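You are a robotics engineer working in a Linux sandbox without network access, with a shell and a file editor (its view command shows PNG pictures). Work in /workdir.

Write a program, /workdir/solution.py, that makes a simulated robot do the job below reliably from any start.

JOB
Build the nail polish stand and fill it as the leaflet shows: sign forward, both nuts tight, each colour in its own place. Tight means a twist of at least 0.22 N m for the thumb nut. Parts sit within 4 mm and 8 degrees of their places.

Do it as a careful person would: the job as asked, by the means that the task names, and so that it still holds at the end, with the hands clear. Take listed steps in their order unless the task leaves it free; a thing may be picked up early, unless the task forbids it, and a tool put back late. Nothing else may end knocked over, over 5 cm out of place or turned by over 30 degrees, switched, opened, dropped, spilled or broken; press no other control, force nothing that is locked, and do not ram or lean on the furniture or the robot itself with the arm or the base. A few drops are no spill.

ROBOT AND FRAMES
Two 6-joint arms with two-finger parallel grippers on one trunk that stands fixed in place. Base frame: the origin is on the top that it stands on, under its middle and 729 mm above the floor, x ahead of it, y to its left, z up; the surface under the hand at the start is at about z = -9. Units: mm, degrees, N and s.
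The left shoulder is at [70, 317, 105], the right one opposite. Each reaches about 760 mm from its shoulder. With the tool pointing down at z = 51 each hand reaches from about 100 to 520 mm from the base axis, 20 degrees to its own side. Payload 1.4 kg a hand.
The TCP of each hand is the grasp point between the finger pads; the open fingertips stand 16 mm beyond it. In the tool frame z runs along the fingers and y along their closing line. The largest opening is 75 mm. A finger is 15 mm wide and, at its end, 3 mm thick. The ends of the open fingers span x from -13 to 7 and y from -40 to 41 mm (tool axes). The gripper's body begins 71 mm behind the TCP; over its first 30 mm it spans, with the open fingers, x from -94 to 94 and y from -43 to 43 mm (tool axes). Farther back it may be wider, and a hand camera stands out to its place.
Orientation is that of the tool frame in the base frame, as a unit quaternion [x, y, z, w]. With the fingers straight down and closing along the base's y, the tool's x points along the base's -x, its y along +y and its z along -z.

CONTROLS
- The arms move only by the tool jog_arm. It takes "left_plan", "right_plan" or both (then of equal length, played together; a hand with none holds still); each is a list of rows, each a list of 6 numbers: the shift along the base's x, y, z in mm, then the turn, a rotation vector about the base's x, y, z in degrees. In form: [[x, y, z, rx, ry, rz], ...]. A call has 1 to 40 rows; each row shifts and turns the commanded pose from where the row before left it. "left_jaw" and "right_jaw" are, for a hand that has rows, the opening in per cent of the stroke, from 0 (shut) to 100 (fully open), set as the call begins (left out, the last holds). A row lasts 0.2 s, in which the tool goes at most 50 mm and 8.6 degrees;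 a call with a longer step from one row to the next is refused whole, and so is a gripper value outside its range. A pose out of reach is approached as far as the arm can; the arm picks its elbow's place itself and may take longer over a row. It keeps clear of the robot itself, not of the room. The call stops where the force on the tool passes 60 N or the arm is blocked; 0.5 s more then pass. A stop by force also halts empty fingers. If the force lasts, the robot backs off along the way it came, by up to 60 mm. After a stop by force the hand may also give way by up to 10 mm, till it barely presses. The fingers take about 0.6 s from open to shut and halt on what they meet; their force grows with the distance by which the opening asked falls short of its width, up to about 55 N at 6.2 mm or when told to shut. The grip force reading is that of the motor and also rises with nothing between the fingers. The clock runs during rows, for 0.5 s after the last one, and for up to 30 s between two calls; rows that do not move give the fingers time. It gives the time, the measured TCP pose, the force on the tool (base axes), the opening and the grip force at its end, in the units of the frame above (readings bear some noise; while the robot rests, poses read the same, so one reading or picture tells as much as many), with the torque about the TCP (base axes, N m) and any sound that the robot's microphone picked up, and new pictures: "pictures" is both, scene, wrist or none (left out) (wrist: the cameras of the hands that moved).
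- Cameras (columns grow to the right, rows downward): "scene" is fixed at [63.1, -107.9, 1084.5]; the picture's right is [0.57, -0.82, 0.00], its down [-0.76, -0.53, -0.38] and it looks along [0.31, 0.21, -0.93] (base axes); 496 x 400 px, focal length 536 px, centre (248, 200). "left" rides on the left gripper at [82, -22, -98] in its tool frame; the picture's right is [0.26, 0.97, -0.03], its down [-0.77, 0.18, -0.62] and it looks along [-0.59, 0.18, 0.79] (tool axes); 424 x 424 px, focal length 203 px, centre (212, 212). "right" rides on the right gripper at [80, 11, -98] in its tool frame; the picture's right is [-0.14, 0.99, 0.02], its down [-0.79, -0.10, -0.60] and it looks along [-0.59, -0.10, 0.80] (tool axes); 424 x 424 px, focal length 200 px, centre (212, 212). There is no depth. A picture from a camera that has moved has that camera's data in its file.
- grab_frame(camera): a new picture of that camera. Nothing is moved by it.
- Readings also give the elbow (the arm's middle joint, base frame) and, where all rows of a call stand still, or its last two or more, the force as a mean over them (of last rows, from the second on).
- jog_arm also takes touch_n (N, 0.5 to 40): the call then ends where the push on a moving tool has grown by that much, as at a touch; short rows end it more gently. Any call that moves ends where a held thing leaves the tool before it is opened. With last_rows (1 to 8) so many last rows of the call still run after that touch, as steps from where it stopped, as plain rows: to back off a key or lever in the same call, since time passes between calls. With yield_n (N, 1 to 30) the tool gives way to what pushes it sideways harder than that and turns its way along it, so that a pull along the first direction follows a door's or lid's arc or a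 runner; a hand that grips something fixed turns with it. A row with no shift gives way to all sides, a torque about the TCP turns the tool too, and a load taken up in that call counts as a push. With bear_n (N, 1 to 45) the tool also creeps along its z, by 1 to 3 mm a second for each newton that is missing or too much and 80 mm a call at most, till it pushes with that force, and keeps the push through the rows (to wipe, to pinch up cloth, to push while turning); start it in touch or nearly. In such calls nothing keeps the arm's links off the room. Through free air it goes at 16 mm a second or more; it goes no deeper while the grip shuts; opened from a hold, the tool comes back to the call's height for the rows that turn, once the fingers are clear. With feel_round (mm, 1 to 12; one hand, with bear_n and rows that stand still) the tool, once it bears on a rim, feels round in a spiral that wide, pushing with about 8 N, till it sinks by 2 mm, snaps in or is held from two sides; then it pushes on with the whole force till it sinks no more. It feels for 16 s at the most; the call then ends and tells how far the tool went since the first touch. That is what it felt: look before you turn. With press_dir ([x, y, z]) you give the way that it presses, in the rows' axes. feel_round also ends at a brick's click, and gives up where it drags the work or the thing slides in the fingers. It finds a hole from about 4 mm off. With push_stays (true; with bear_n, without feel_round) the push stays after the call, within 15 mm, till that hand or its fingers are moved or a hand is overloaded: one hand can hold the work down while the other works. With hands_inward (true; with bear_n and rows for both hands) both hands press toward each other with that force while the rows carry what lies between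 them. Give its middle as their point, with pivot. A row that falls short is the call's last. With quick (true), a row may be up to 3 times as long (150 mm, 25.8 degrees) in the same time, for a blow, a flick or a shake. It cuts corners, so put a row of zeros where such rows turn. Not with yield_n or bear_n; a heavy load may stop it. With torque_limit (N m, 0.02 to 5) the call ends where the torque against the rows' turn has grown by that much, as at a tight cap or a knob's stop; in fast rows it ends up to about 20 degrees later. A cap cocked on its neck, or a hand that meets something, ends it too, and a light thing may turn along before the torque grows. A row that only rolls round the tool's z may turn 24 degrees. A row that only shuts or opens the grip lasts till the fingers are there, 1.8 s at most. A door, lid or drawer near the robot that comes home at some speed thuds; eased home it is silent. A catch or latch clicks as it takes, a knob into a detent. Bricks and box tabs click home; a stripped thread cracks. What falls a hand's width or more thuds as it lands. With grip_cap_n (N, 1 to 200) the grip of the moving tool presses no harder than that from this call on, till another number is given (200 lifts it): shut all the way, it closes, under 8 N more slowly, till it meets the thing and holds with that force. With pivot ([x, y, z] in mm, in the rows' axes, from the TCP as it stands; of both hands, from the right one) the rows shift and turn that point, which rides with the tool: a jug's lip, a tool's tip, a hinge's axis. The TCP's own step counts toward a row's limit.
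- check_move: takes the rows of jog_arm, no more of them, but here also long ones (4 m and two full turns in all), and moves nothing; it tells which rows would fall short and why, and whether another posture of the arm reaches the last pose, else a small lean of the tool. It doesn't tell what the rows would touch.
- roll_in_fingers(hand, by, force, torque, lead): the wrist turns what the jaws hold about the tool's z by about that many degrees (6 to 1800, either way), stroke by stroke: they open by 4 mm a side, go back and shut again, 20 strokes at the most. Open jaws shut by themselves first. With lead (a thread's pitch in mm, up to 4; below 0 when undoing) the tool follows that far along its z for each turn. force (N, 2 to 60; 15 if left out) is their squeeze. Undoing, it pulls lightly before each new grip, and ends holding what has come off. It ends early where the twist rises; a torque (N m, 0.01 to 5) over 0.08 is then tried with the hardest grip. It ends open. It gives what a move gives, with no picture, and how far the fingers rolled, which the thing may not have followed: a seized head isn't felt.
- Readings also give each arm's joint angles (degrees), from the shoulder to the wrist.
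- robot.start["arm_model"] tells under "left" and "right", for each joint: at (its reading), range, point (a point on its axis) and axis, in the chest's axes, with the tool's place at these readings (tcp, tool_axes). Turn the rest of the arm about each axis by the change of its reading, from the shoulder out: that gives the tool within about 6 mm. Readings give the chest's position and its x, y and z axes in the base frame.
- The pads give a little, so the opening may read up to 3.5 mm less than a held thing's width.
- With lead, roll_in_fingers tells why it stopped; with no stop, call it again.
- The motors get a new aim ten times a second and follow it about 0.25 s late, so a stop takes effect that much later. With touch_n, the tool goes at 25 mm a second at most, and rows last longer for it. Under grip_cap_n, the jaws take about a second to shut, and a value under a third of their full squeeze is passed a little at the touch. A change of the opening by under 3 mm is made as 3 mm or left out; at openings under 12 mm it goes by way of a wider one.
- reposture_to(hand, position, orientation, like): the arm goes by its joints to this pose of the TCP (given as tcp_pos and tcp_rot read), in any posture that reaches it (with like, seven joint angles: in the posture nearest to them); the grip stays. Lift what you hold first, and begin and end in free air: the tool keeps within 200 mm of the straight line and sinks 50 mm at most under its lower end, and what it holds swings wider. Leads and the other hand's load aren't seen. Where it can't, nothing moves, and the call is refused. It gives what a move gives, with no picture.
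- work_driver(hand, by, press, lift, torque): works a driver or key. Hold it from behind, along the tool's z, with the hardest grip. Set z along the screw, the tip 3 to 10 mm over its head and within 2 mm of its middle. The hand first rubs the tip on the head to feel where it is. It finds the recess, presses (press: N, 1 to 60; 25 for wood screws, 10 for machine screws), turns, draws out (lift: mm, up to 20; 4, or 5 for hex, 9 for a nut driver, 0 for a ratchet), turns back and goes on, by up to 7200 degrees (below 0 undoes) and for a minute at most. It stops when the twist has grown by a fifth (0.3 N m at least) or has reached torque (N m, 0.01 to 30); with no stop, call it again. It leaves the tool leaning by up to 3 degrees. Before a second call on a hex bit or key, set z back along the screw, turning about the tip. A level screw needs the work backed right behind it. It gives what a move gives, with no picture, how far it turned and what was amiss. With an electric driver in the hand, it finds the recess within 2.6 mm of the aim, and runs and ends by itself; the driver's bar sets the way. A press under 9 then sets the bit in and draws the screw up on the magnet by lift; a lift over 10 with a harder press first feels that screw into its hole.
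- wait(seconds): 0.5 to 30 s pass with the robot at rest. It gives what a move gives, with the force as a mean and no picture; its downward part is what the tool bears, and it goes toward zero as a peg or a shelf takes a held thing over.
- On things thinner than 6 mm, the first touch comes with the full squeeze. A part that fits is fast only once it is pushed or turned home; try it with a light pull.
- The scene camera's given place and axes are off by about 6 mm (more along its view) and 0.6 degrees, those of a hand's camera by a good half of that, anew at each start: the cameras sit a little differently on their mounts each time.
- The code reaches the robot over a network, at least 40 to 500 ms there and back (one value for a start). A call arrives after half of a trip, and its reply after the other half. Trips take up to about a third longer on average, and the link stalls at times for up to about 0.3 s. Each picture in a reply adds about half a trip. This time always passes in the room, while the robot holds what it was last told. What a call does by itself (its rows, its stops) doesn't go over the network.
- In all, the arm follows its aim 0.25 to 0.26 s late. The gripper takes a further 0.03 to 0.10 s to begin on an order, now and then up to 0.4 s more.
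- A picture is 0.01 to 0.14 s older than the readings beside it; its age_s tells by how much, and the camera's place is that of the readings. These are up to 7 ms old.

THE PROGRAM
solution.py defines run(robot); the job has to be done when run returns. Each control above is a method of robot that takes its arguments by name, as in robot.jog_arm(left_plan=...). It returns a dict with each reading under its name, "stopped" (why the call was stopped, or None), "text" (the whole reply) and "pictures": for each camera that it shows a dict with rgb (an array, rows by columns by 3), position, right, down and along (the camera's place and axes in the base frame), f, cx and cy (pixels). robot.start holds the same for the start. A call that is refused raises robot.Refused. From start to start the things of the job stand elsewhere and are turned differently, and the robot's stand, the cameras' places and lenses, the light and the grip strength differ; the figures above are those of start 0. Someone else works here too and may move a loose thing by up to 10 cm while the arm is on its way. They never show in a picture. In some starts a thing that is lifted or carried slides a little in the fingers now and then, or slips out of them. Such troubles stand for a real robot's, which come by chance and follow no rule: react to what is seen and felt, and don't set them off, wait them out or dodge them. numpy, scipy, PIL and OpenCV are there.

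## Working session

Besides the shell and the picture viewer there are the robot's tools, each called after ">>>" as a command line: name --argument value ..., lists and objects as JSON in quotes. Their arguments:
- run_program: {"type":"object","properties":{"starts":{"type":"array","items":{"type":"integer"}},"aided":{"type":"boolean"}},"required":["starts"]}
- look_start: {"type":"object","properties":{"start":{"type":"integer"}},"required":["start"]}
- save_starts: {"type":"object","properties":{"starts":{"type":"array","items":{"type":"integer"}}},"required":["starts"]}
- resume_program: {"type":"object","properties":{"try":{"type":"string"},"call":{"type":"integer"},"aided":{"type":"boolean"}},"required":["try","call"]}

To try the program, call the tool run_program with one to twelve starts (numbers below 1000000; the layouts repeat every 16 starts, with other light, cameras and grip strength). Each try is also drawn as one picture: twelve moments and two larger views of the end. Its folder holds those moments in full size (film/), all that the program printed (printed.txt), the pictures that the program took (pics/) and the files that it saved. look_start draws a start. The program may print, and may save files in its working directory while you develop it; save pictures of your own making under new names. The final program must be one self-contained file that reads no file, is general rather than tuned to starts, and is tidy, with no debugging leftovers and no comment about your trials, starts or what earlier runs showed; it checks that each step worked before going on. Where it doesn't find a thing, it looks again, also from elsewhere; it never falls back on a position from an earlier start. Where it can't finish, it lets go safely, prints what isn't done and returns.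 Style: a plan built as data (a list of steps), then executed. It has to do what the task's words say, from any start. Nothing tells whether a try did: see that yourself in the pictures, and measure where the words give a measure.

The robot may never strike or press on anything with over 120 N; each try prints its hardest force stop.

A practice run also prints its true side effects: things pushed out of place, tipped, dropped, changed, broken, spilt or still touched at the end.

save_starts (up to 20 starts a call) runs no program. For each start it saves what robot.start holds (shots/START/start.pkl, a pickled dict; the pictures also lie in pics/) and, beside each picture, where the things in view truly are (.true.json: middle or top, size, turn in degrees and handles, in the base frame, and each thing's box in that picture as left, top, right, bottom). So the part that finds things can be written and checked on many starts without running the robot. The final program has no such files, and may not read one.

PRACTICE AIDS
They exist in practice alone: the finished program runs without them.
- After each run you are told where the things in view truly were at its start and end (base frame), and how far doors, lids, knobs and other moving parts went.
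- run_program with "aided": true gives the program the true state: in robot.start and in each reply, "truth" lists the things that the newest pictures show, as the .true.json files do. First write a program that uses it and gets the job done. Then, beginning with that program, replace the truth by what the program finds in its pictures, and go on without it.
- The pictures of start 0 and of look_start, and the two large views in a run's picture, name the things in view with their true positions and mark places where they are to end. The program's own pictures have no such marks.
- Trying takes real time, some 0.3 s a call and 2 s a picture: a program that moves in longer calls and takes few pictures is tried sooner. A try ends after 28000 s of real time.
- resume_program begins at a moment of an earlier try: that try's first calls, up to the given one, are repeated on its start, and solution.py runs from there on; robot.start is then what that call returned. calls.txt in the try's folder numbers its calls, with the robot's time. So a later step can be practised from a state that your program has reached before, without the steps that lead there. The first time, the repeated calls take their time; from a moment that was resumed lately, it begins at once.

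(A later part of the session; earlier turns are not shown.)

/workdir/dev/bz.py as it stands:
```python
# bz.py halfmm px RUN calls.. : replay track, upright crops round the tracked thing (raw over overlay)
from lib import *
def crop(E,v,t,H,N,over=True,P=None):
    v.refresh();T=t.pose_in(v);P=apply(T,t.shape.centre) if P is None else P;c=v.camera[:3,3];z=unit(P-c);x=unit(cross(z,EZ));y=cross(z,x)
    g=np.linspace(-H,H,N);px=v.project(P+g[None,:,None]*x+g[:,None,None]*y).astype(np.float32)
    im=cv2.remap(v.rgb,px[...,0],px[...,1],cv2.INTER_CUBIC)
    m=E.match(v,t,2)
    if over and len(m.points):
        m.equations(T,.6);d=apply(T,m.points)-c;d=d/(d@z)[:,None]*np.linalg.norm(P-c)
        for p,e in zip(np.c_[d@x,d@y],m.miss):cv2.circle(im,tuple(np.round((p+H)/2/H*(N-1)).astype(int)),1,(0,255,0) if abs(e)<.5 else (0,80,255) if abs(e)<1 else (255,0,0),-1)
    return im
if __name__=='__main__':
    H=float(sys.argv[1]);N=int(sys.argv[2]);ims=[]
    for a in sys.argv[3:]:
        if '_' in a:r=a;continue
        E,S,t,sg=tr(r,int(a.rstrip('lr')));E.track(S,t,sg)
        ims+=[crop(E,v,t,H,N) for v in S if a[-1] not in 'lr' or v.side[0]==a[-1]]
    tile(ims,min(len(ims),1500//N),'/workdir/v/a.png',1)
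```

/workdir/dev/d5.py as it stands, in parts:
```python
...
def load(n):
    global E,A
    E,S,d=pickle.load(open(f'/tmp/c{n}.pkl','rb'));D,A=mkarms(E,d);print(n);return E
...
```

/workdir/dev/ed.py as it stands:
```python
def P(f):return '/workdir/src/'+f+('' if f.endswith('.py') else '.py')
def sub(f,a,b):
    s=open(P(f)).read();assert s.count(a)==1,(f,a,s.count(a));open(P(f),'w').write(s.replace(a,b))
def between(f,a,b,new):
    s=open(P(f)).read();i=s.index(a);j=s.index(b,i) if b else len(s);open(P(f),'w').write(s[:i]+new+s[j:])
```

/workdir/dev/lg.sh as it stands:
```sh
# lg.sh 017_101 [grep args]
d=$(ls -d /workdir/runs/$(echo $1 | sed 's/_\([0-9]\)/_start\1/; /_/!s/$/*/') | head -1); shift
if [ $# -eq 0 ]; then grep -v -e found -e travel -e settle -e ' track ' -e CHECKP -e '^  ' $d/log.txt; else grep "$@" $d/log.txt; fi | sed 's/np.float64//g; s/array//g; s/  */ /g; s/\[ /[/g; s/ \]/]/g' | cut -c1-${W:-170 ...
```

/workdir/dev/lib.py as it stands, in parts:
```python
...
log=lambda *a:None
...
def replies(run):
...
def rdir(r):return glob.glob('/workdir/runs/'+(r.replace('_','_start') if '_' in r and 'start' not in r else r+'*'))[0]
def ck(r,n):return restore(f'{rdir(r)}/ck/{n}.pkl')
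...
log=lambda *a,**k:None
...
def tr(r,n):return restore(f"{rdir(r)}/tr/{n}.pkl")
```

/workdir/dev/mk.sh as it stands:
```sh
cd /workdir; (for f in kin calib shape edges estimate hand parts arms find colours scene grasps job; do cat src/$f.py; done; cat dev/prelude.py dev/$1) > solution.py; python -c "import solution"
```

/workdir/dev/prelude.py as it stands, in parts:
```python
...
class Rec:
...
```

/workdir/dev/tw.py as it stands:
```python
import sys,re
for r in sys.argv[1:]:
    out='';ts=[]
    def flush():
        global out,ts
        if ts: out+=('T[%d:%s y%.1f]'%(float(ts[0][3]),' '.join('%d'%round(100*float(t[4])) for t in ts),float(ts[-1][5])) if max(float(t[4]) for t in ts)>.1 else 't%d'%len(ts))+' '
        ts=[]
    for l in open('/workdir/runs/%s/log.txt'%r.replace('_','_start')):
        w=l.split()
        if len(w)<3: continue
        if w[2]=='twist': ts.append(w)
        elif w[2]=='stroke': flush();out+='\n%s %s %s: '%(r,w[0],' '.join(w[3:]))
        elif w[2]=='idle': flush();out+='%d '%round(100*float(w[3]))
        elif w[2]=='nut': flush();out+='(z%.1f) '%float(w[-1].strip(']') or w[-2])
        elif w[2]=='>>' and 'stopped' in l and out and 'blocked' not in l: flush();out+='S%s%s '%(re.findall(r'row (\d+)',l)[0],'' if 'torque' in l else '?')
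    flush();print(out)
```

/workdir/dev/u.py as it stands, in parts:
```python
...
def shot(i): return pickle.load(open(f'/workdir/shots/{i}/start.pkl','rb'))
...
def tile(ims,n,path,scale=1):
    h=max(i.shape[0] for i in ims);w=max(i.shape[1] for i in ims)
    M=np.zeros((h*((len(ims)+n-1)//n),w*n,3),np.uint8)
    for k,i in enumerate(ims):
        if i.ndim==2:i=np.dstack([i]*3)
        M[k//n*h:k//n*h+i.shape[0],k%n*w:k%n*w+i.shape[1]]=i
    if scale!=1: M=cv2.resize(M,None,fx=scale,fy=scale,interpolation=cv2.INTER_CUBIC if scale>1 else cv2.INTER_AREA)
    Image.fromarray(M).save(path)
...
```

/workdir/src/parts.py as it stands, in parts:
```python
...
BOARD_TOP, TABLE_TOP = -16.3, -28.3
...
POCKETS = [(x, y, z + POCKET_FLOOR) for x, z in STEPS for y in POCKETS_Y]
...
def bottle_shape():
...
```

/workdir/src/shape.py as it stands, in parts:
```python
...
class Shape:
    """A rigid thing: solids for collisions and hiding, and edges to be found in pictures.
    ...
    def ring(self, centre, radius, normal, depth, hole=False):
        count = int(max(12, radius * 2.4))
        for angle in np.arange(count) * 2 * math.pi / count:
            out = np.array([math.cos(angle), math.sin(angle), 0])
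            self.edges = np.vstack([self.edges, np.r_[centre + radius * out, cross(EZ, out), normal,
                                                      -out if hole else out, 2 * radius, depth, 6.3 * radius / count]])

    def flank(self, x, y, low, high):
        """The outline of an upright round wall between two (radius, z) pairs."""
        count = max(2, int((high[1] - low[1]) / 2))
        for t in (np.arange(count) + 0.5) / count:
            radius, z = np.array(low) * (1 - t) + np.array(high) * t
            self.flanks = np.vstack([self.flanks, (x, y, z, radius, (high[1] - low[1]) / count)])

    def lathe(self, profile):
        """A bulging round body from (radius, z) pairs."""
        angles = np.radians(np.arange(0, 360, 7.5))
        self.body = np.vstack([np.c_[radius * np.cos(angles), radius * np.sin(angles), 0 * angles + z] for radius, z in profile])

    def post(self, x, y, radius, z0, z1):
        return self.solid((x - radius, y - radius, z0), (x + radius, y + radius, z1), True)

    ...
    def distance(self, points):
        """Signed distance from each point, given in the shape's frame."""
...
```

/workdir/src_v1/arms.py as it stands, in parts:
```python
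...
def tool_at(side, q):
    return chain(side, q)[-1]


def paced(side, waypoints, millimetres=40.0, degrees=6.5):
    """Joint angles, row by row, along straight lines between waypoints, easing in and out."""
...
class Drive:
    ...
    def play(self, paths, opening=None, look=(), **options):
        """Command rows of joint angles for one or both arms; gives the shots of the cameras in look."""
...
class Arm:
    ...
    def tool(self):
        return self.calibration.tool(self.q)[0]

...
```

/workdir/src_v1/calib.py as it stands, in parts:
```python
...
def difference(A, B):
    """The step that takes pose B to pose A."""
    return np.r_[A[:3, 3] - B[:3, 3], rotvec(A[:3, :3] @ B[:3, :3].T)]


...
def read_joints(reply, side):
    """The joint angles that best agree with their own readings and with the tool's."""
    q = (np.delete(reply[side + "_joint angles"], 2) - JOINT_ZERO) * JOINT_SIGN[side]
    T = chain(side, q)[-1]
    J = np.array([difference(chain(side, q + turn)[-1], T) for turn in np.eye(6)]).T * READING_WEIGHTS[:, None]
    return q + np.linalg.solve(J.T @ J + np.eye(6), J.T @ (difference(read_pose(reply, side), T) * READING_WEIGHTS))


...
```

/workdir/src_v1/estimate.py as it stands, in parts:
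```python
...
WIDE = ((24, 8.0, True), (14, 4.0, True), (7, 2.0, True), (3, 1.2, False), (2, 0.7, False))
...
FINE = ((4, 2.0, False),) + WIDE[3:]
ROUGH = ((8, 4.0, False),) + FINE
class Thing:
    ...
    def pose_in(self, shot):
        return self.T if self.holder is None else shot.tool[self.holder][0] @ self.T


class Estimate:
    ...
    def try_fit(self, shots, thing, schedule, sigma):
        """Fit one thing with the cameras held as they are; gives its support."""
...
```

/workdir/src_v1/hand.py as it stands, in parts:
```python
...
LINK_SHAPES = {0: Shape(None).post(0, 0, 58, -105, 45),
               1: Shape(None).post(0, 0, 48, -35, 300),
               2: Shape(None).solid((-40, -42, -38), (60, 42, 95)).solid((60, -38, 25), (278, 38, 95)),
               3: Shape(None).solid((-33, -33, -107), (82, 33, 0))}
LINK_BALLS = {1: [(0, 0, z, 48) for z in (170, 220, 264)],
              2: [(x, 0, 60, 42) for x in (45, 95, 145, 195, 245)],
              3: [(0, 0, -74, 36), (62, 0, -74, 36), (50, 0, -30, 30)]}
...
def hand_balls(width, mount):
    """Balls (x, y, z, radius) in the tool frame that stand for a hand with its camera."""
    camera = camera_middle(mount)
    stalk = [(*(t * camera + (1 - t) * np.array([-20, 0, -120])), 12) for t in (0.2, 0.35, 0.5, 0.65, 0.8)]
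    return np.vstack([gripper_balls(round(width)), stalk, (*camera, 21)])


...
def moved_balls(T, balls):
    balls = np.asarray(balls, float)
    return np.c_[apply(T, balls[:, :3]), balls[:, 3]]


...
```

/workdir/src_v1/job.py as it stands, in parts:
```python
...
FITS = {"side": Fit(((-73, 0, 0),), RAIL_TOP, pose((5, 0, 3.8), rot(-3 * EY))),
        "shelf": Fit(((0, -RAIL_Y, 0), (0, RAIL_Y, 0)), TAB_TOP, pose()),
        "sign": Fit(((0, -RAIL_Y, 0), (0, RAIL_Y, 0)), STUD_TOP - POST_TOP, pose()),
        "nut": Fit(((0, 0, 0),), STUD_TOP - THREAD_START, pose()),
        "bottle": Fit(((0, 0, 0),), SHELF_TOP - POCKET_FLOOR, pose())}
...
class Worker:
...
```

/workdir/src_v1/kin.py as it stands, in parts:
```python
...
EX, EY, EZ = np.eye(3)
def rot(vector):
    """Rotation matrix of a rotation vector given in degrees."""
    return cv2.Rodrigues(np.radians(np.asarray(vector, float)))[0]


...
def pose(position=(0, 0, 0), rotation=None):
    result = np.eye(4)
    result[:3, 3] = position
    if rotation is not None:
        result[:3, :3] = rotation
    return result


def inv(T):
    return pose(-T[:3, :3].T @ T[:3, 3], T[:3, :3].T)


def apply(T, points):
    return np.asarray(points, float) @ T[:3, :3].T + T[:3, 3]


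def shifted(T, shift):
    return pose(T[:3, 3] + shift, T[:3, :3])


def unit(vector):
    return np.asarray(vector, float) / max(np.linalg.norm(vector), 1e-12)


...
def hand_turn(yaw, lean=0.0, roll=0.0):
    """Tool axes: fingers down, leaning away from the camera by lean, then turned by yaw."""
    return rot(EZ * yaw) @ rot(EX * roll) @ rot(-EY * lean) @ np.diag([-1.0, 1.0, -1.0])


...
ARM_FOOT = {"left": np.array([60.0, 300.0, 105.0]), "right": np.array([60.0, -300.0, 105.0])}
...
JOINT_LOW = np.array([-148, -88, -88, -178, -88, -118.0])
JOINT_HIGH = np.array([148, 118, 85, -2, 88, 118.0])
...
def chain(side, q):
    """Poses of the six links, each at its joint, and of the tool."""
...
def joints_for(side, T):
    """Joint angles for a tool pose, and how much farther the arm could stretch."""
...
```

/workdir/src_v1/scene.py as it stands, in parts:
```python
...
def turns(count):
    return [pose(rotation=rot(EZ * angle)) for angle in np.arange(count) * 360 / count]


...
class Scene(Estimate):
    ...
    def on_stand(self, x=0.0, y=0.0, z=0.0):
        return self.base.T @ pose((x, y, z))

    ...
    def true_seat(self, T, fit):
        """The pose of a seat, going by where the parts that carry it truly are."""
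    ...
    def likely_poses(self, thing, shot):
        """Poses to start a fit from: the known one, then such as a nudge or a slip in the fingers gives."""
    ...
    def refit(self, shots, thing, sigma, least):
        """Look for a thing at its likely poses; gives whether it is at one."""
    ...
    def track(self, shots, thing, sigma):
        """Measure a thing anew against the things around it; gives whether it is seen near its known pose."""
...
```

```bash
cd /workdir/dev; python - <<'E'
from ed import *
between('parts','def bottle_shape','def bench_shape','''def bottle_shape():
    shape = Shape(None).post(0, 0, 13.3, 2, 31.5).post(0, 0, 10, 31.5, 35).post(0, 0, 7.2, 35, 50).post(0, 0, 6.5, 50, 69)
    shape.lathe(((12, 0), (13.8, 2.2), (13.8, 30), (13.3, 32.5), (8.8, 37.3)))
    shape.flank(0, 0, (7.7, 40), (6.8, 67))
    shape.ring((0, 0, 38.9), 7.6, -EZ, 30)
    shape.ring((0, 0, 69), 6.4, EZ, 30)
    return shape


''')
between('scene','    def likely_poses','    def align','''    def likely_poses(self, thing, shot):
        """Poses to start a fit from: the known one, then such as a nudge or a slip in the fingers gives."""
        T = thing.T
        if thing.holder is None:
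            return [T] + [shifted(T, far * turn[:3, 0]) for far in (2.5, 6) for turn in turns(6)]
        down = unit(-shot.tool[thing.holder][0][2, :3] * (1, 0, 1))
        angles = (0, -6, 6) if thing.name == "bottle" else (0, -6, 6, -14, 14, -25, 25)
        slips = sorted(itertools.product(range(-4, 30, 4), angles), key=lambda slip: abs(slip[0] - 1) + 2 * abs(slip[1]))
        return [pose(rotation=rot(EY * angle)) @ shifted(T, down * far) for far, angle in slips]

''')
between('scene','    def refit','    def track','''    def refit(self, shots, thing, sigma, least):
        """Look for a thing at its likely poses; gives whether it is at one."""
        before, best = thing.T, (least, None)
        for T, schedule in itertools.product(self.likely_poses(thing, shots[0]), (FINE, WIDE[1:] if thing.shape.colour else ROUGH)):
            thing.T = T
            good, total = self.try_fit(shots, thing, schedule, np.multiply(sigma, 2))
            unlikely = min(0.012 * np.linalg.norm(difference(thing.T, before)), 0.08)
            best = max(best, (good / (total + 4) - unlikely, thing.T), key=lambda pair: pair[0])
            if best[0] > (0.8 if schedule is FINE else 0.74):
                break
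        thing.T = before if best[1] is None else best[1]
        log("track" if best[1] is not None else "LOST", thing.name, difference(thing.T, before), best[0], total)  # DEV
        return best[1] is not None

''')
E
cat > b3.py <<'E'
from lib import *
import lib
last=[None]
def lg(*a,**k):last[0]=a
lib.log=lg
for r in sys.argv[1:]:
    L=[l.split() for l in open(rdir(r)+'/log.txt')];prev=None;out=''
    for n in sorted({int(l[0]) for l in L if l[3:4]==['bottle'] and l[2] in('track','LOST')}):
        E,S,t,sg=tr(r,n)
        if t.name!='bottle':continue
        if not t.holder:
            if prev is not None:
                E.track(S,t,sg);print(out,'rest %.2f'%last[0][3]);out=''
            prev=None;continue
        if prev is None:first=t.T.copy();out='%s %d:'%(r[4:],n)
        else:t.T=prev
        E.track(S,t,sg);prev=t.T;d=difference(inv(first)@t.T,pose())
        out+=' %.1f/%.0f/%d'%(d[2],d[4],100*last[0][3])
E
time python b3.py 027_99 027_119 027_114 | cut -c1-170
```

```text
99 827: 2.7/0/82 2.4/1/74 2.4/1/74 2.4/1/76 2.3/1/70 rest 0.81
99 844: 0.5/1/70 rest 0.65
99 856: -1.3/-0/75 -0.9/0/68 -1.0/1/79 -1.0/1/74 -1.0/0/78 -0.9/1/75 -1.2/2/75 rest 0.76
99 876: 1.6/-1/86 1.8/-1/67 1.6/-0/78 1.2/-0/73 1.2/-0/78 rest 0.80
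99 894: 1.5/0/70 1.1/-0/71 1.4/1/73 1.3/1/72 1.5/0/70 1.6/-2/67 1.4/1/72 rest 0.75
99 913: 1.4/2/84 1.6/2/80 0.9/4/79 1.3/2/72 1.4/1/77 1.0/3/80 1.4/1/81 1.1/3/79 1.2/2/83 1.5/1/84 rest 0.80
99 941: -0.4/1/76 2.4/4/76 2.4/3/75 2.4/3/71 2.5/3/68 rest 0.74
99 957: 0.3/0/80 -1.3/0/79 -1.6/1/82 -1.6/0/77 -1.6/0/76 -1.3/0/75 rest 0.79
99 977: -0.0/-0/81 0.4/-0/78 0.0/0/81 0.3/-1/81 0.6/-2/81 rest 0.88
99 996: 1.1/4/80 3.3/-0/74 3.1/1/80 2.9/2/74 2.8/2/74 1.5/4/72 1.6/3/75 2.5/1/71 rest 0.80
99 1022: -0.5/-2/61 rest 0.77
99 1034: -0.2/1/76 3.0/-0/74 2.9/-0/81 3.0/-0/80 3.0/0/74 rest 0.79
99 1052: -0.6/0/78 0.2/-1/84 0.2/-1/86 0.2/-1/88 0.5/-2/85 0.5/-2/86 rest 0.88
99 1070: -0.3/-0/67 rest 0.74
99 1082: 0.5/-0/69 1.4/-1/76 1.2/-1/77 1.3/-1/79 1.3/-1/74 1.4/-1/78 rest 0.83
119 706: 2.8/1/76 2.6/1/87 2.4/2/84 2.8/1/79 2.7/1/75 rest 0.79
119 722: 1.0/3/81 1.2/3/84 2.2/2/82 2.5/1/83 2.4/1/80 2.1/1/82 2.2/1/84 rest 0.50
114 466: 0.5/-2/89 0.3/-1/79 0.2/-1/83 0.6/-2/80 0.3/-1/84 0.5/-2/81 0.5/-2/78 0.3/-1/83 0.2/-1/83 0.4/-1/79 0.1/-0/84 0.5/-2/79 0.1/-0/80 0.2/-1/85 0.1/-0/79 0.4/-1/82 0
114 498: -0.9/6/72 1.1/3/69 1.0/2/80 0.9/-1/77 1.0/-2/82 rest 0.80
114 514: 1.5/0/78 1.5/1/79 1.5/0/86 1.7/0/85 1.8/0/83 rest 0.81
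114 531: 0.1/3/67 1.3/1/64 1.4/0/79 1.6/0/81 1.5/0/80 rest 0.79
114 546: 2.9/-2/79 3.2/-2/78 2.9/-2/80 3.5/-3/79 3.3/-3/74 rest 0.83
114 562: 0.6/0/82 1.5/-1/80 1.3/-0/77 1.6/-2/76 1.9/-2/78 1.9/-3/78 rest 0.82
114 580: 1.1/-3/76 1.1/-2/78 1.0/-2/81 1.3/-4/82 1.3/-4/80 rest 0.81
114 596: -0.7/2/81 -0.3/1/77 -0.2/1/79 -0.1/1/84 0.0/1/87 -0.0/0/82 rest 0.87
114 613: 1.6/-2/71 1.7/-1/74 1.7/-1/76 1.8/0/75 1.8/0/77 rest 0.78
114 629: 0.5/-1/65 1.6/-2/78 1.4/-2/74 1.6/-2/75 1.5/-2/79 rest 0.79
114 646: 0.6/-0/86 1.0/-1/93 1.0/-1/85 1.4/-2/83 1.4/-2/87 rest 0.84
114 663: 2.5/-1/80 3.1/-2/86 2.6/-1/78 2.9/-2/81 2.8/-1/82 rest 0.80
real	1m18.108s
user	1m17.953s
sys	0m0.112s
```

```bash
cd /workdir/dev; cat > b4.py <<'E'
from lib import *
from bz import crop
ims=[]
for r,a,b,pk,pics in (('027_119',722,731,1,(728,730,731)),('027_114',466,489,0,(473,480,487))):
    prev=None
    for n in range(a,b+1):
        try:E,S,t,sg=tr(r,n)
        except FileNotFoundError:continue
        if not t.holder:continue
        if prev is not None:t.T=prev
        E.track(S,t,sg);prev=t.T
        d=difference(inv(E.true_seat(E.on_stand(*POCKETS[pk]),FITS['bottle']))@t.pose_in(S[0]),pose(7*EZ));print(n,d[:5].round(1),end=' | ')
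        if n in pics:ims+=[crop(E,v,t,30,360,False,apply(E.on_stand(*POCKETS[pk]),(0,0,20))) for v in S[:1+(r[-1]=='4')]]
    print()
tile(ims[:8],4,'/workdir/v/a.png',1)
E
python b4.py; cd ..; sh dev/lg.sh 027_114 -e peck -e home | awk '$1>481 && $1<492'
```

```text
722 [ 32.1 253.3 -78.2  -1.6   2.4] | 726 [-0.4 -0.  13.9  1.3 -1.5] | 727 [-0.4  1.7  5.4  1.1 -2.7] | 728 [-1.   0.8 -1.7  1.3 -1. ] | 729 [-1.1  1.4 -0.9  1.3 -0.1] | 730 [ 6.6  1.3 -1.   0.9 -7.8] | 731 [ 4.4 -0.4 -0.7  1.2 -4.7] | 
466 [163.9 136.7 -74.4  -0.5   0.9] | 470 [-1.9  1.4 16.7  0.2 -2.8] | 471 [-1.7  2.1  4.7 -0.4 -0.4] | 472 [ 0.7  1.1 -1.1 -0.1 -3.1] | 473 [ 0.8  1.2 -1.2 -0.  -0.1] | 474 [ 1.6  1.2 -1.  -0.  -4.9] | 475 [ 1.2  1.4 -0.8  0.3 -2. ] | 476 [ 1.7  2.2  0.   0.2 -3.9] | 477 [ 1.9  2.   0.  -0.  -6.5] | 478 [ 0.1  1.8 -0.3  0.3 -1.7] | 479 [ 0.1  2.6 -0.1 -0.1  2. ] | 480 [-0.4  1.3 -1.   0.2 -2.2] | 481 [ 0.8  2.2 -0.1  0.1  0.2] | 484 [ 0.8  1.  22.5 -0.1 -1.1] | 485 [-1.   0.5  4.  -0.2  0.4] | 486 [ 0.5  0.5 -2.5 -0.1 -4.6] | 487 [ 0.1 -0.2 -4.1  0.2 -1.3] | 488 [ 0.6  0.4 -6.4  0.3 -2.1] | 
486 1354 peck [-0.18 0.49 -1.82] [-0.19 -3.36 0.04] [0. 0. 0. 0. 0. 0.] 4.00
487 1358 peck [-0.63 -0.19 -3.42] [0.09 0.61 -0.11] [0.11 -0.31 0. 0.04 0.63 0.] 4.00
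488 1361 home [1.87 1.87] [1.64 0.81 1.85 0.4 -3.79 -0.03]
```

View /workdir/v/a.png

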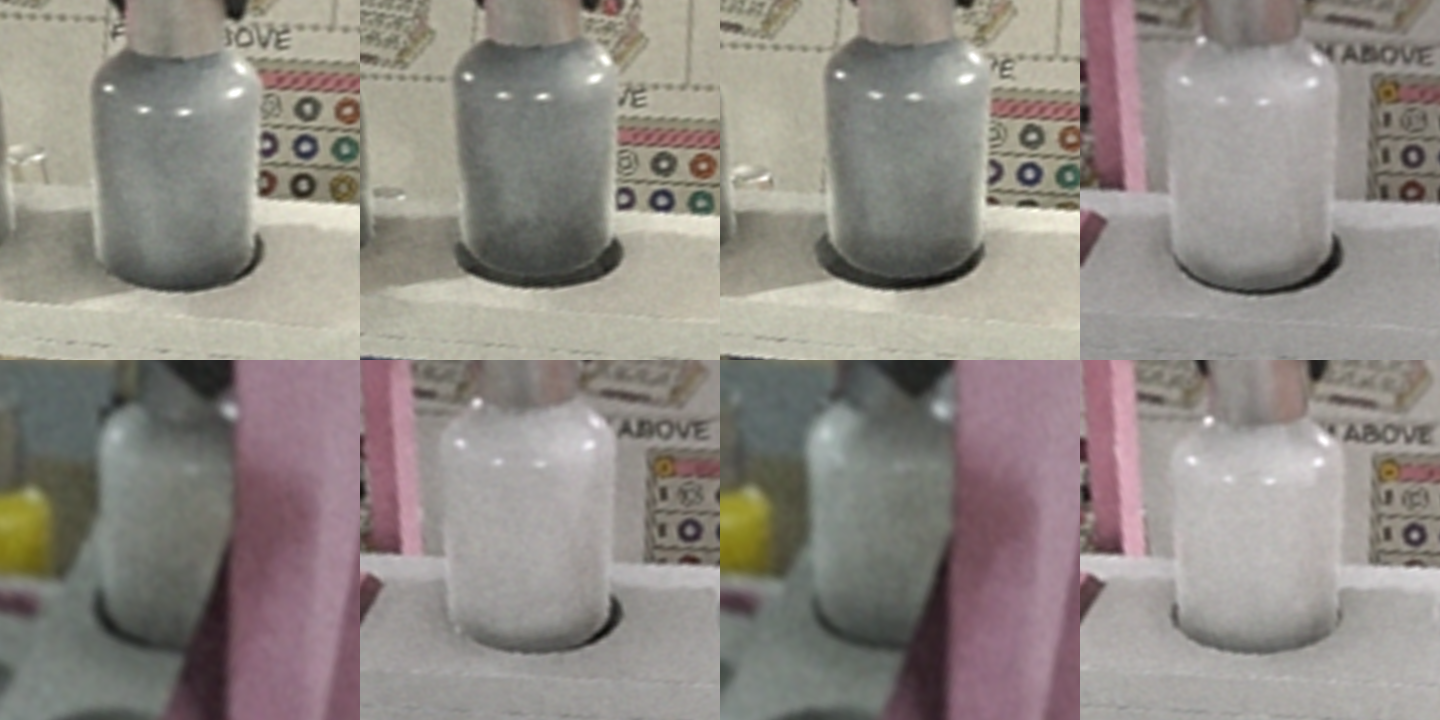

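```bash
cd /workdir/dev; sed -n '/^def gripper_balls/,$p' ../src/hand.py | grep -v '^$'; cat > c1.py <<'E'
from lib import *
w=ck('027_96',613)[0];R=replies('027_start96');a=w.arms[0];c=a.calibration
print(c.foot[:3,3],w.scene.bench[2,3]+TABLE_TOP)
for n in (614,616,622,632,638,654):
    q=read_joints(R[n],'left');T=tool_at('left',q);b=hand_balls(R[n]['left_width'],c.mount);p=moved_balls(T,b)
    d=LINK_SHAPES[0].distance(p[:,:3]-ARM_FOOT['left'])-p[:,3];k=d.argmin()
    d1=LINK_SHAPES[1].distance(apply(inv(chain('left',q)[1]),p[:,:3]))-p[:,3] if 0 else d
    print(n,q.round(),T[:3,3].round(),'gap %.0f'%d[k],b[k].round(),(p[k,:3]-ARM_FOOT['left']).round())
E
python c1.py; grep -h -m3 "robot's body" ../runs/027_start96/replies.txt | cut -c1-400; grep -c "robot's body" ../runs/027*/replies.txt; grep -h 'out of reach' ../runs/027_start{99,114,119}/log.txt | cut -c1-200; head -20 d1.py
```

```text
def gripper_balls(width):
    balls = []
    for z in FINGER_LEVELS:
        back, thick = finger_cut(z)
        for x in np.linspace(back, FINGER_FRONT, 3 + int(-back / 14)):
            balls += [(x, way * (width / 2 + y), z, 0) for way in (-1, 1) for y in (0, thick)]
    balls += [(x, y, z, 10) for x in np.linspace(-88, -1, 6) for y in np.linspace(-36, 36, 6) for z in (-72, -96)]
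    balls += [(x, y, -84, 10) for x in (-88, -1) for y in np.linspace(-36, 36, 6)]
    return np.array(balls + [(-44, 0, z, 31) for z in (-105, -122, -140)], float)
def hand_balls(width, mount):
    """Balls (x, y, z, radius) in the tool frame that stand for a hand with its camera."""
    camera = camera_middle(mount)
    stalk = [(*(t * camera + (1 - t) * np.array([-20, 0, -120])), 12) for t in (0.2, 0.35, 0.5, 0.65, 0.8)]
    return np.vstack([gripper_balls(round(width)), stalk, (*camera, 21)])
def hand_shape(width, mount):
    camera = camera_middle(mount)
    shape = Shape(None).solid((-97, -45, -105), (8, 45, -63)).post(-44, 0, 30, -166, -105)
    shape.solid(camera - 17, camera + 17).solid((-20, min(camera[1], 0) - 8, -130), (camera[0], max(camera[1], 0) + 8, -106))
    for low, high in zip(FINGER_LEVELS, FINGER_LEVELS[1:]):
        back, thick = finger_cut(high)
        for way in (-1, 1):
            shape.solid((back, way * (width / 2 - 0.5), low + 1), (FINGER_FRONT + 1, way * (width / 2 + thick + 1), high))
    return shape
def arm_solids(calibration, q, width):
    """The (shape, pose) pairs of an arm with its hand."""
    frames = calibration.frames(q)
    links = [(shape, frames[link]) for link, shape in LINK_SHAPES.items()]
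    return links + [(hand_shape(width, calibration.mount), frames[-1])]
def moved_balls(T, balls):
    balls = np.asarray(balls, float)
    return np.c_[apply(T, balls[:, :3]), balls[:, 3]]
class Obstacles:
    """The solids of several (shape, pose) pairs."""
    FAR = 40.0
    def __init__(self, placed):
        self.centre = np.vstack([apply(T, shape.solids[:, :3]) for shape, T in placed])
        self.axes = np.array([T[:3, :3] for shape, T in placed for _ in shape.solids])
        solids = np.vstack([shape.solids for shape, _ in placed])
        self.half, self.is_round = solids[:, 3:6], solids[:, 6] > 0
        self.extent = np.einsum("nij,nj->ni", np.abs(self.axes), self.half) + self.FAR
    def gap(self, balls):
        """The least distance between the balls and the solids, FAR at most."""
        low, high = (balls[:, :3] - balls[:, 3:]).min(0), (balls[:, :3] + balls[:, 3:]).max(0)
        near = ((self.centre + self.extent > low) & (self.centre - self.extent < high)).all(1)
        if not near.any():
            return self.FAR
        offset = np.abs(self.axes[near].transpose(0, 2, 1) @ (balls[:, :3].T - self.centre[near, :, None]))
        is_round = self.is_round[near]
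        offset[is_round, 0], offset[is_round, 1] = np.hypot(offset[is_round, 0], offset[is_round, 1]), -99
        offset -= self.half[near, :, None]
        distance = np.sqrt((np.maximum(offset, 0) ** 2).sum(1)) + np.minimum(offset.max(1), 0)
        return min(self.FAR, (distance - balls[:, 3]).min())
[ 61.67 302.91 102.74] -12.55449304811917
614 [ 85. -15.  39.  -6.  -5.  28.] [102. 390. 101.] gap 18 [ 7. 20. 16.  0.] [ 28.  71. -16.]
616 [ 85. -14.  43. -13.  -5.  28.] [102. 394.  78.] gap 23 [ 7. 20. 16.  0.] [ 27.  76. -39.]
622 [ 86. -13.  43. -12.  -5.  27.] [100. 393.  78.] gap 20 [ 7. 20. 16.  0.] [ 26.  74. -39.]
632 [ 87. -14.  43. -12.  -5.  26.] [100. 391.  78.] gap 19 [ 7. 20. 16.  0.] [ 25.  73. -39.]
638 [ 86. -13.  43. -12.  -5.  27.] [100. 386.  78.] gap 14 [ 7. 20. 16.  0.] [ 26.  67. -39.]
654 [ 86. -14.  44. -11.  -5.  27.] [100. 385.  78.] gap 13 [ 7. 20. 16.  0.] [ 26.  66. -39.]
left hand out of reach, approached as far as the arm can: row 4 (row 4: the arm would meet the robot's body; short by 3.0 mm and 0.0 degrees)
left hand out of reach, approached as far as the arm can: row 3 (row 3: the arm would meet the robot's body; short by 6.0 mm and 0.0 degrees)
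left hand out of reach, approached as far as the arm can: row 3 (row 3: the arm would meet the robot's body; short by 4.0 mm and 0.0 degrees)
../runs/027_start114/replies.txt:0
../runs/027_start119/replies.txt:0
../runs/027_start96/replies.txt:19
../runs/027_start99/replies.txt:0
from lib import *
os.makedirs('/workdir/runs/000_start0/ck',exist_ok=True);os.chdir('/workdir/runs/000_start0')
exec(_s[_s.index('def checkpoint'):_s.index('def restore')]) if '_s' in dir() else None
import lib
class Fake:
    Refused=Exception
    def __init__(s,L):s.start=L[0];s.L=iter(L[1:])
    def jog_arm(s,**k):return next(s.L)
for n in map(int,sys.argv[1:]):
    w=Worker(Rec(Fake(slog(n))));t0=time.process_time();w.find_missing=lambda:None;L=[]
    lib.log=lambda *a,**k:L.append(a) if a[0]=='lettering' else None
    w.survey();del w.find_missing
    print(n,{k:w.scene.missing(k) for k in SHAPES if w.scene.missing(k)},np.array(L[0][1:]),name_colours([b.tone[:3]/b.tone[3] for b in w.scene.all('bottle')],IN_BOTTLE)[1:],'t %.1f'%(time.process_time()-t0),flush=True)
    with open(f'ck/{n}.pkl','wb') as f:lib._P(f).dump((0,(w,)))
```

```bash
cd /workdir; grep -n -B1 -A6 'LINK_SHAPES =' src/hand.py; grep -n 'ARM_FOOT =\|^JOINT_\|^def ' src/kin.py; grep -n -A8 'def hand_turn' src/*.py | cut -d- -f3-; cat > dev/e3.py <<'E'
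def run(robot):
    r=Rec(robot);w=Worker(r);rng=np.random.default_rng(0);out=[]
    w.drive.play({'left':paced('left',[w.drive.q['left'],np.array([50.,-5,5,-10,0,0])])},{'left':34})
    T0=tool_at('left',w.drive.command['left'])
    while len(out)<450:
        a=rng.uniform(-110,120);d=rng.uniform(60,170)
        T=pose((60+d*math.cos(math.radians(a)),300+d*math.sin(math.radians(a)),140),hand_turn(a+rng.uniform(-130,130),rng.uniform(-50,50)))
        if min(joints_for('left',shifted(T,-EZ*z))[1] for z in (0,60,117))<1:continue
        t=robot.check_move(left_plan=[difference(T,T0).round(3).tolist()]+[[0,0,-3,0,0,0]]*39)['text']
        out.append((T,t))
    pickle.dump(out,open('chk.pkl','wb'))
E
sh dev/mk.sh e3.py; grep -n -A22 '^def joints_for' src/kin.py | tail -8
```

```text
56-FINGER_LEVELS = (16, 11, 6, 0, -6, -13, -21, -30, -40, -51, -62)
57:LINK_SHAPES = {0: Shape(None).post(0, 0, 58, -105, 45),
58-               1: Shape(None).post(0, 0, 48, -35, 300),
59-               2: Shape(None).solid((-40, -42, -38), (60, 42, 95)).solid((60, -38, 25), (278, 38, 95)),
60-               3: Shape(None).solid((-33, -33, -107), (82, 33, 0))}
61-LINK_BALLS = {1: [(0, 0, z, 48) for z in (170, 220, 264)],
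62-              2: [(x, 0, 60, 42) for x in (45, 95, 145, 195, 245)],
63-              3: [(0, 0, -74, 36), (62, 0, -74, 36), (50, 0, -30, 30)]}
17:def rot(vector):
22:def rotvec(matrix):
27:def pose(position=(0, 0, 0), rotation=None):
35:def inv(T):
39:def apply(T, points):
43:def shifted(T, shift):
47:def unit(vector):
51:def wrap(angle, period=360.0):
55:def yaw_of(T):
59:def hand_turn(yaw, lean=0.0, roll=0.0):
66:ARM_FOOT = {"left": np.array([60.0, 300.0, 105.0]), "right": np.array([60.0, -300.0, 105.0])}
67:JOINT_SIGN = {"left": np.array([-1, 1, 1, 1, 1, 1.0]), "right": np.array([1, 1, 1, 1, -1, -1.0])}
68:JOINT_ZERO = np.array([0, 0, 90, 90, 90, 0.0])
69:JOINT_LOW = np.array([-148, -88, -88, -178, -88, -118.0])
70:JOINT_HIGH = np.array([148, 118, 85, -2, 88, 118.0])
71:JOINT_AXES = (EZ, EY, EY, EY, EX, EZ)
75:def chain(side, q):
85:def joints_for(side, T):
src/kin.py:59:def hand_turn(yaw, lean=0.0, roll=0.0):
    """Tool axes: fingers down, leaning away from the camera by lean, then turned by yaw."""
    return rot(EZ * yaw) @ rot(EX * roll) @ rot(-EY * lean) @ np.diag([-1.0, 1.0, -1.0])


# ---------------------------------------------------------------- arm kinematics

ARM_FOOT = {"left": np.array([60.0, 300.0, 105.0]), "right": np.array([60.0, -300.0, 105.0])}
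JOINT_SIGN = {"left": np.array([-1, 1, 1, 1, 1, 1.0]), "right": np.array([1, 1, 1, 1, -1, -1.0])}
96-    upper, fore, span = 264.0, math.hypot(245, 60), math.hypot(out, up)
97-    spare = upper + fore - 6 - span
98-    span = max(30.0, min(span, upper + fore - 0.01))
99-    q2 = math.atan2(out, up) - math.acos((upper ** 2 + span ** 2 - fore ** 2) / (2 * upper * span))
100-    bend = math.acos((span ** 2 - upper ** 2 - fore ** 2) / (2 * upper * fore))
101-    q3 = bend - math.atan2(245, 60)
102-    q = np.degrees([swing, q2, q3, pitch - q2 - q3, q5, q6])
103-    return q, spare
```

```bash
cd /workdir; python - <<'E'
s=open('dev/e3.py').read()
s=s.replace("if min(joints_for('left',shifted(T,-EZ*z))[1] for z in (0,60,117))<1:continue","Q=np.array([joints_for('left',shifted(T,-EZ*z))[0] for z in (0,60,117)])\n        if min((Q-JOINT_LOW).min(),(JOINT_HIGH-Q).min())<1:continue")
open('dev/e3.py','w').write(s)
E
sh dev/mk.sh e3.py
```

```text
(no output)
```

>>> run_program --starts '[96]' --aided true

```text
start 96: the program ran to its end; ended at 56 s after 451 calls; force stops 0; side effects: none; picture: runs/028_start96/film.png
truly, at the start (base frame, mm): stepped side middle [385.0, 261.0, 85.0], turned 12.0 degrees; stepped side middle [424.0, 255.0, 85.0], turned 6.0 degrees; polish shelf middle [303.0, -195.0, 18.0], turned 98.0 degrees; polish shelf middle [383.0, -162.0, 18.0], turned 95.0 degrees; polish shelf middle [473.0, -143.0, 18.0], turned -82.0 degrees; header sign middle [545.0, -130.0, 34.0], turned -89.0 degrees; display polish bottle middle [393.0, 384.0, 37.0], turned 37.0 degrees; display polish bottle middle [327.0, 475.0, 37.0], turned 44.0 degrees; display polish bottle middle [358.0, 523.0, 37.0], turned 131.0 degrees;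 display polish bottle middle [236.0, 484.0, 37.0], turned 154.0 degrees; display polish bottle middle [323.0, 433.0, 37.0], turned -95.0 degrees; display polish bottle middle [117.0, 440.0, 37.0], turned 28.0 degrees; display polish bottle middle [396.0, 479.0, 37.0], turned -54.0 degrees; display polish bottle middle [114.0, 395.0, 37.0], turned -89.0 degrees; display polish bottle middle [245.0, 559.0, 37.0], turned 115.0 degrees; display polish bottle middle [281.0, 419.0, 37.0], turned 127.0 degrees
truly, at the end (base frame, mm): stepped side middle [385.0, 261.0, 85.0], turned 12.0 degrees; stepped side middle [424.0, 255.0, 85.0], turned 6.0 degrees; polish shelf middle [303.0, -195.0, 18.0], turned 98.0 degrees; polish shelf middle [383.0, -162.0, 18.0], turned 95.0 degrees; polish shelf middle [473.0, -143.0, 18.0], turned -82.0 degrees; header sign middle [545.0, -130.0, 34.0], turned -89.0 degrees; display polish bottle middle [393.0, 384.0, 37.0], turned 37.0 degrees; display polish bottle middle [327.0, 475.0, 37.0], turned 44.0 degrees; display polish bottle middle [358.0, 523.0, 37.0], turned 131.0 degrees; display polish bottle middle [236.0, 484.0, 37.0], turned 154.0 degrees; display polish bottle middle [323.0, 433.0, 37.0], turned -95.0 degrees; display polish bottle middle [117.0, 440.0, 37.0], turned 28.0 degrees; display polish bottle middle [396.0, 479.0, 37.0], turned -54.0 degrees; display polish bottle middle [114.0, 395.0, 37.0], turned -89.0 degrees; display polish bottle middle [245.0, 559.0, 37.0], turned 115.0 degrees; display polish bottle middle [281.0, 419.0, 37.0], turned 127.0 degrees
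```

```bash
cd /workdir/dev; cat > c2.py <<'E'
from lib import *
import re
D=pickle.load(open('../runs/028_start96/chk.pkl','rb'))
print(collections.Counter(re.sub(r'[-\d.]+','N',t)[:150] for T,t in D).most_common(4))
print(next(t for T,t in D if 'body' in t)[:700])
E
python c2.py
```

```text
[('every row is in reach', 146), ('left hand would fall short: row N, N, N, N, N, N, N, N, N, N, N, N, N, N, N, N, N, N, N, N, N, N, N, N, N, N, N, N, N, N, N, N, N, N, N, N, N, N, N, N', 108), ("left hand would fall short: row N, N, N, N, N, N, N, N, N, N, N, N, N, N, N, N, N (row N: the arm would meet the robot's body; short by N mm and N deg", 16), ('left hand would fall short: row N (row N: joint N at its end (N is at the shoulder); short by N mm and N degrees; another posture of the arm reaches t', 11)]
left hand would fall short: row 8, 9, 10, 11, 12, 13, 14, 15, 16, 17, 18, 19, 20, 21, 22, 23, 24, 25, 26, 27, 28, 29, 30, 31, 32, 33, 34, 35, 36, 37, 38, 39, 40 (row 8: the arm would meet the robot's body; short by 4.0 mm and 0.0 degrees; no clear posture reaches the last pose from here)
```

```bash
cd /workdir/dev; cat > c2.py <<'E'
from lib import *
import re
from scipy.optimize import differential_evolution
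D=pickle.load(open('../runs/028_start96/chk.pkl','rb'))
w=ck('027_96',613)[0];B=hand_balls(34,w.arms[0].calibration.mount)
hit=[];free=[]
for T,t in D:
    m=re.search(r"\(row (\d+): the arm would meet",t)
    if m and int(m[1])>2:hit.append(shifted(T,-EZ*3*(int(m[1])-2.3)))
    elif t.startswith('every'):free+=[shifted(T,-EZ*z) for z in (0,60,114)]
print(len(hit),len(free))
def balls(T):
    F=chain('left',joints_for('left',T)[0]);return np.vstack([moved_balls(T,B),moved_balls(F[3],LINK_BALLS[3])]),F[1]
def prep(Ts):
    P=np.array([balls(T)[0] for T in Ts]);g1=np.array([(LINK_SHAPES[1].distance(apply(inv(balls(T)[1]),p[:,:3]))-p[:,3]).min() for T,p in zip(Ts,P)])
    P[...,:3]-=ARM_FOOT['left']*(1,1,0);return P,g1
H,F=prep(hit),prep(free)
def gaps(p,X):
    P,g1=X;o=[]
    for hx,hy,z in (p[0:3],p[3:6],p[6:9]):
        d=np.stack([np.abs(P[...,0])-hx,np.abs(P[...,1])-hy,P[...,2]-z],-1);o.append((np.linalg.norm(np.maximum(d,0),axis=-1)+np.minimum(d.max(-1),0)-P[...,3]).min(1))
    return np.array(o+[g1-p[9]])
def cost(p):return np.minimum(np.abs(gaps(p,H).min(0)-5),15).sum()+np.clip(5-gaps(p,F).min(0),0,15).sum()
r=differential_evolution(cost,[(20,90),(40,140),(0,50),(20,90),(30,130),(30,100),(20,90),(20,100),(80,160),(-40,30)],maxiter=150,popsize=8,seed=0,polish=False)
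g=gaps(r.x,H);print(r.x.round(),r.fun/len(hit),np.bincount(g.argmin(0)),np.percentile(g.min(0),[0,5,25,75,95,100]).round(),np.sort(gaps(r.x,F).min(0))[:10].round())
for T,x in sorted(zip(hit,g.min(0)),key=lambda a:math.atan2(a[0][1,3]-300,a[0][0,3]-60))[::5]:print((apply(T,(0,0,16))-(60,300,0)).round(),round(x),end=' ')
E
python c2.py
```

```text
162 438
[ 72.  74.   5.  32. 104.  53.  29.  34. 143. -21.] 4.0709361069269105 [ 1 34 55 72] [-7. -4.  3.  8. 14. 23.] [-4. -2. -1.  2.  4.  5.  5.  6.  6.  6.]
[  35. -119.   73.] 8 [  62. -134.   59.] 4 [  99. -138.   69.] 8 [ 100. -131.  103.] 5 [ 80. -74.  42.] 4 [ 80. -61.  86.] 4 [134. -84. 115.] 5 [113. -57.  97.] -1 [ 97. -34.  68.] -1 [127.  -8. 121.] 5 [109.  -2.  89.] -7 [150.  17.  42.] 4 [126.  34.  47.] 2 [ 86.  26. 106.] -6 [112.  52.  43.] 11 [128.  68.  86.] 4 [147.  94.  86.] 9 [65. 65. 88.] 5 [ 98. 121.  48.] 16 [ 74. 108. 124.] 8 [ 40.  67. 116.] 4 [ 61. 142.  99.] 2 [ 31. 109.  59.] 5 [ 27. 140. 115.] 23 [ 15. 110.  69.] 13 [ 6. 99. 59.] 6 [  1. 129.  59.] 8 [-22. 122.  60.] 4 [-37. 159.  29.] 8 [-28. 100.  71.] -3 [-62. 153.  19.] 8 [-54. 112.  95.] 8 [-44.  93.  82.] -4 
```

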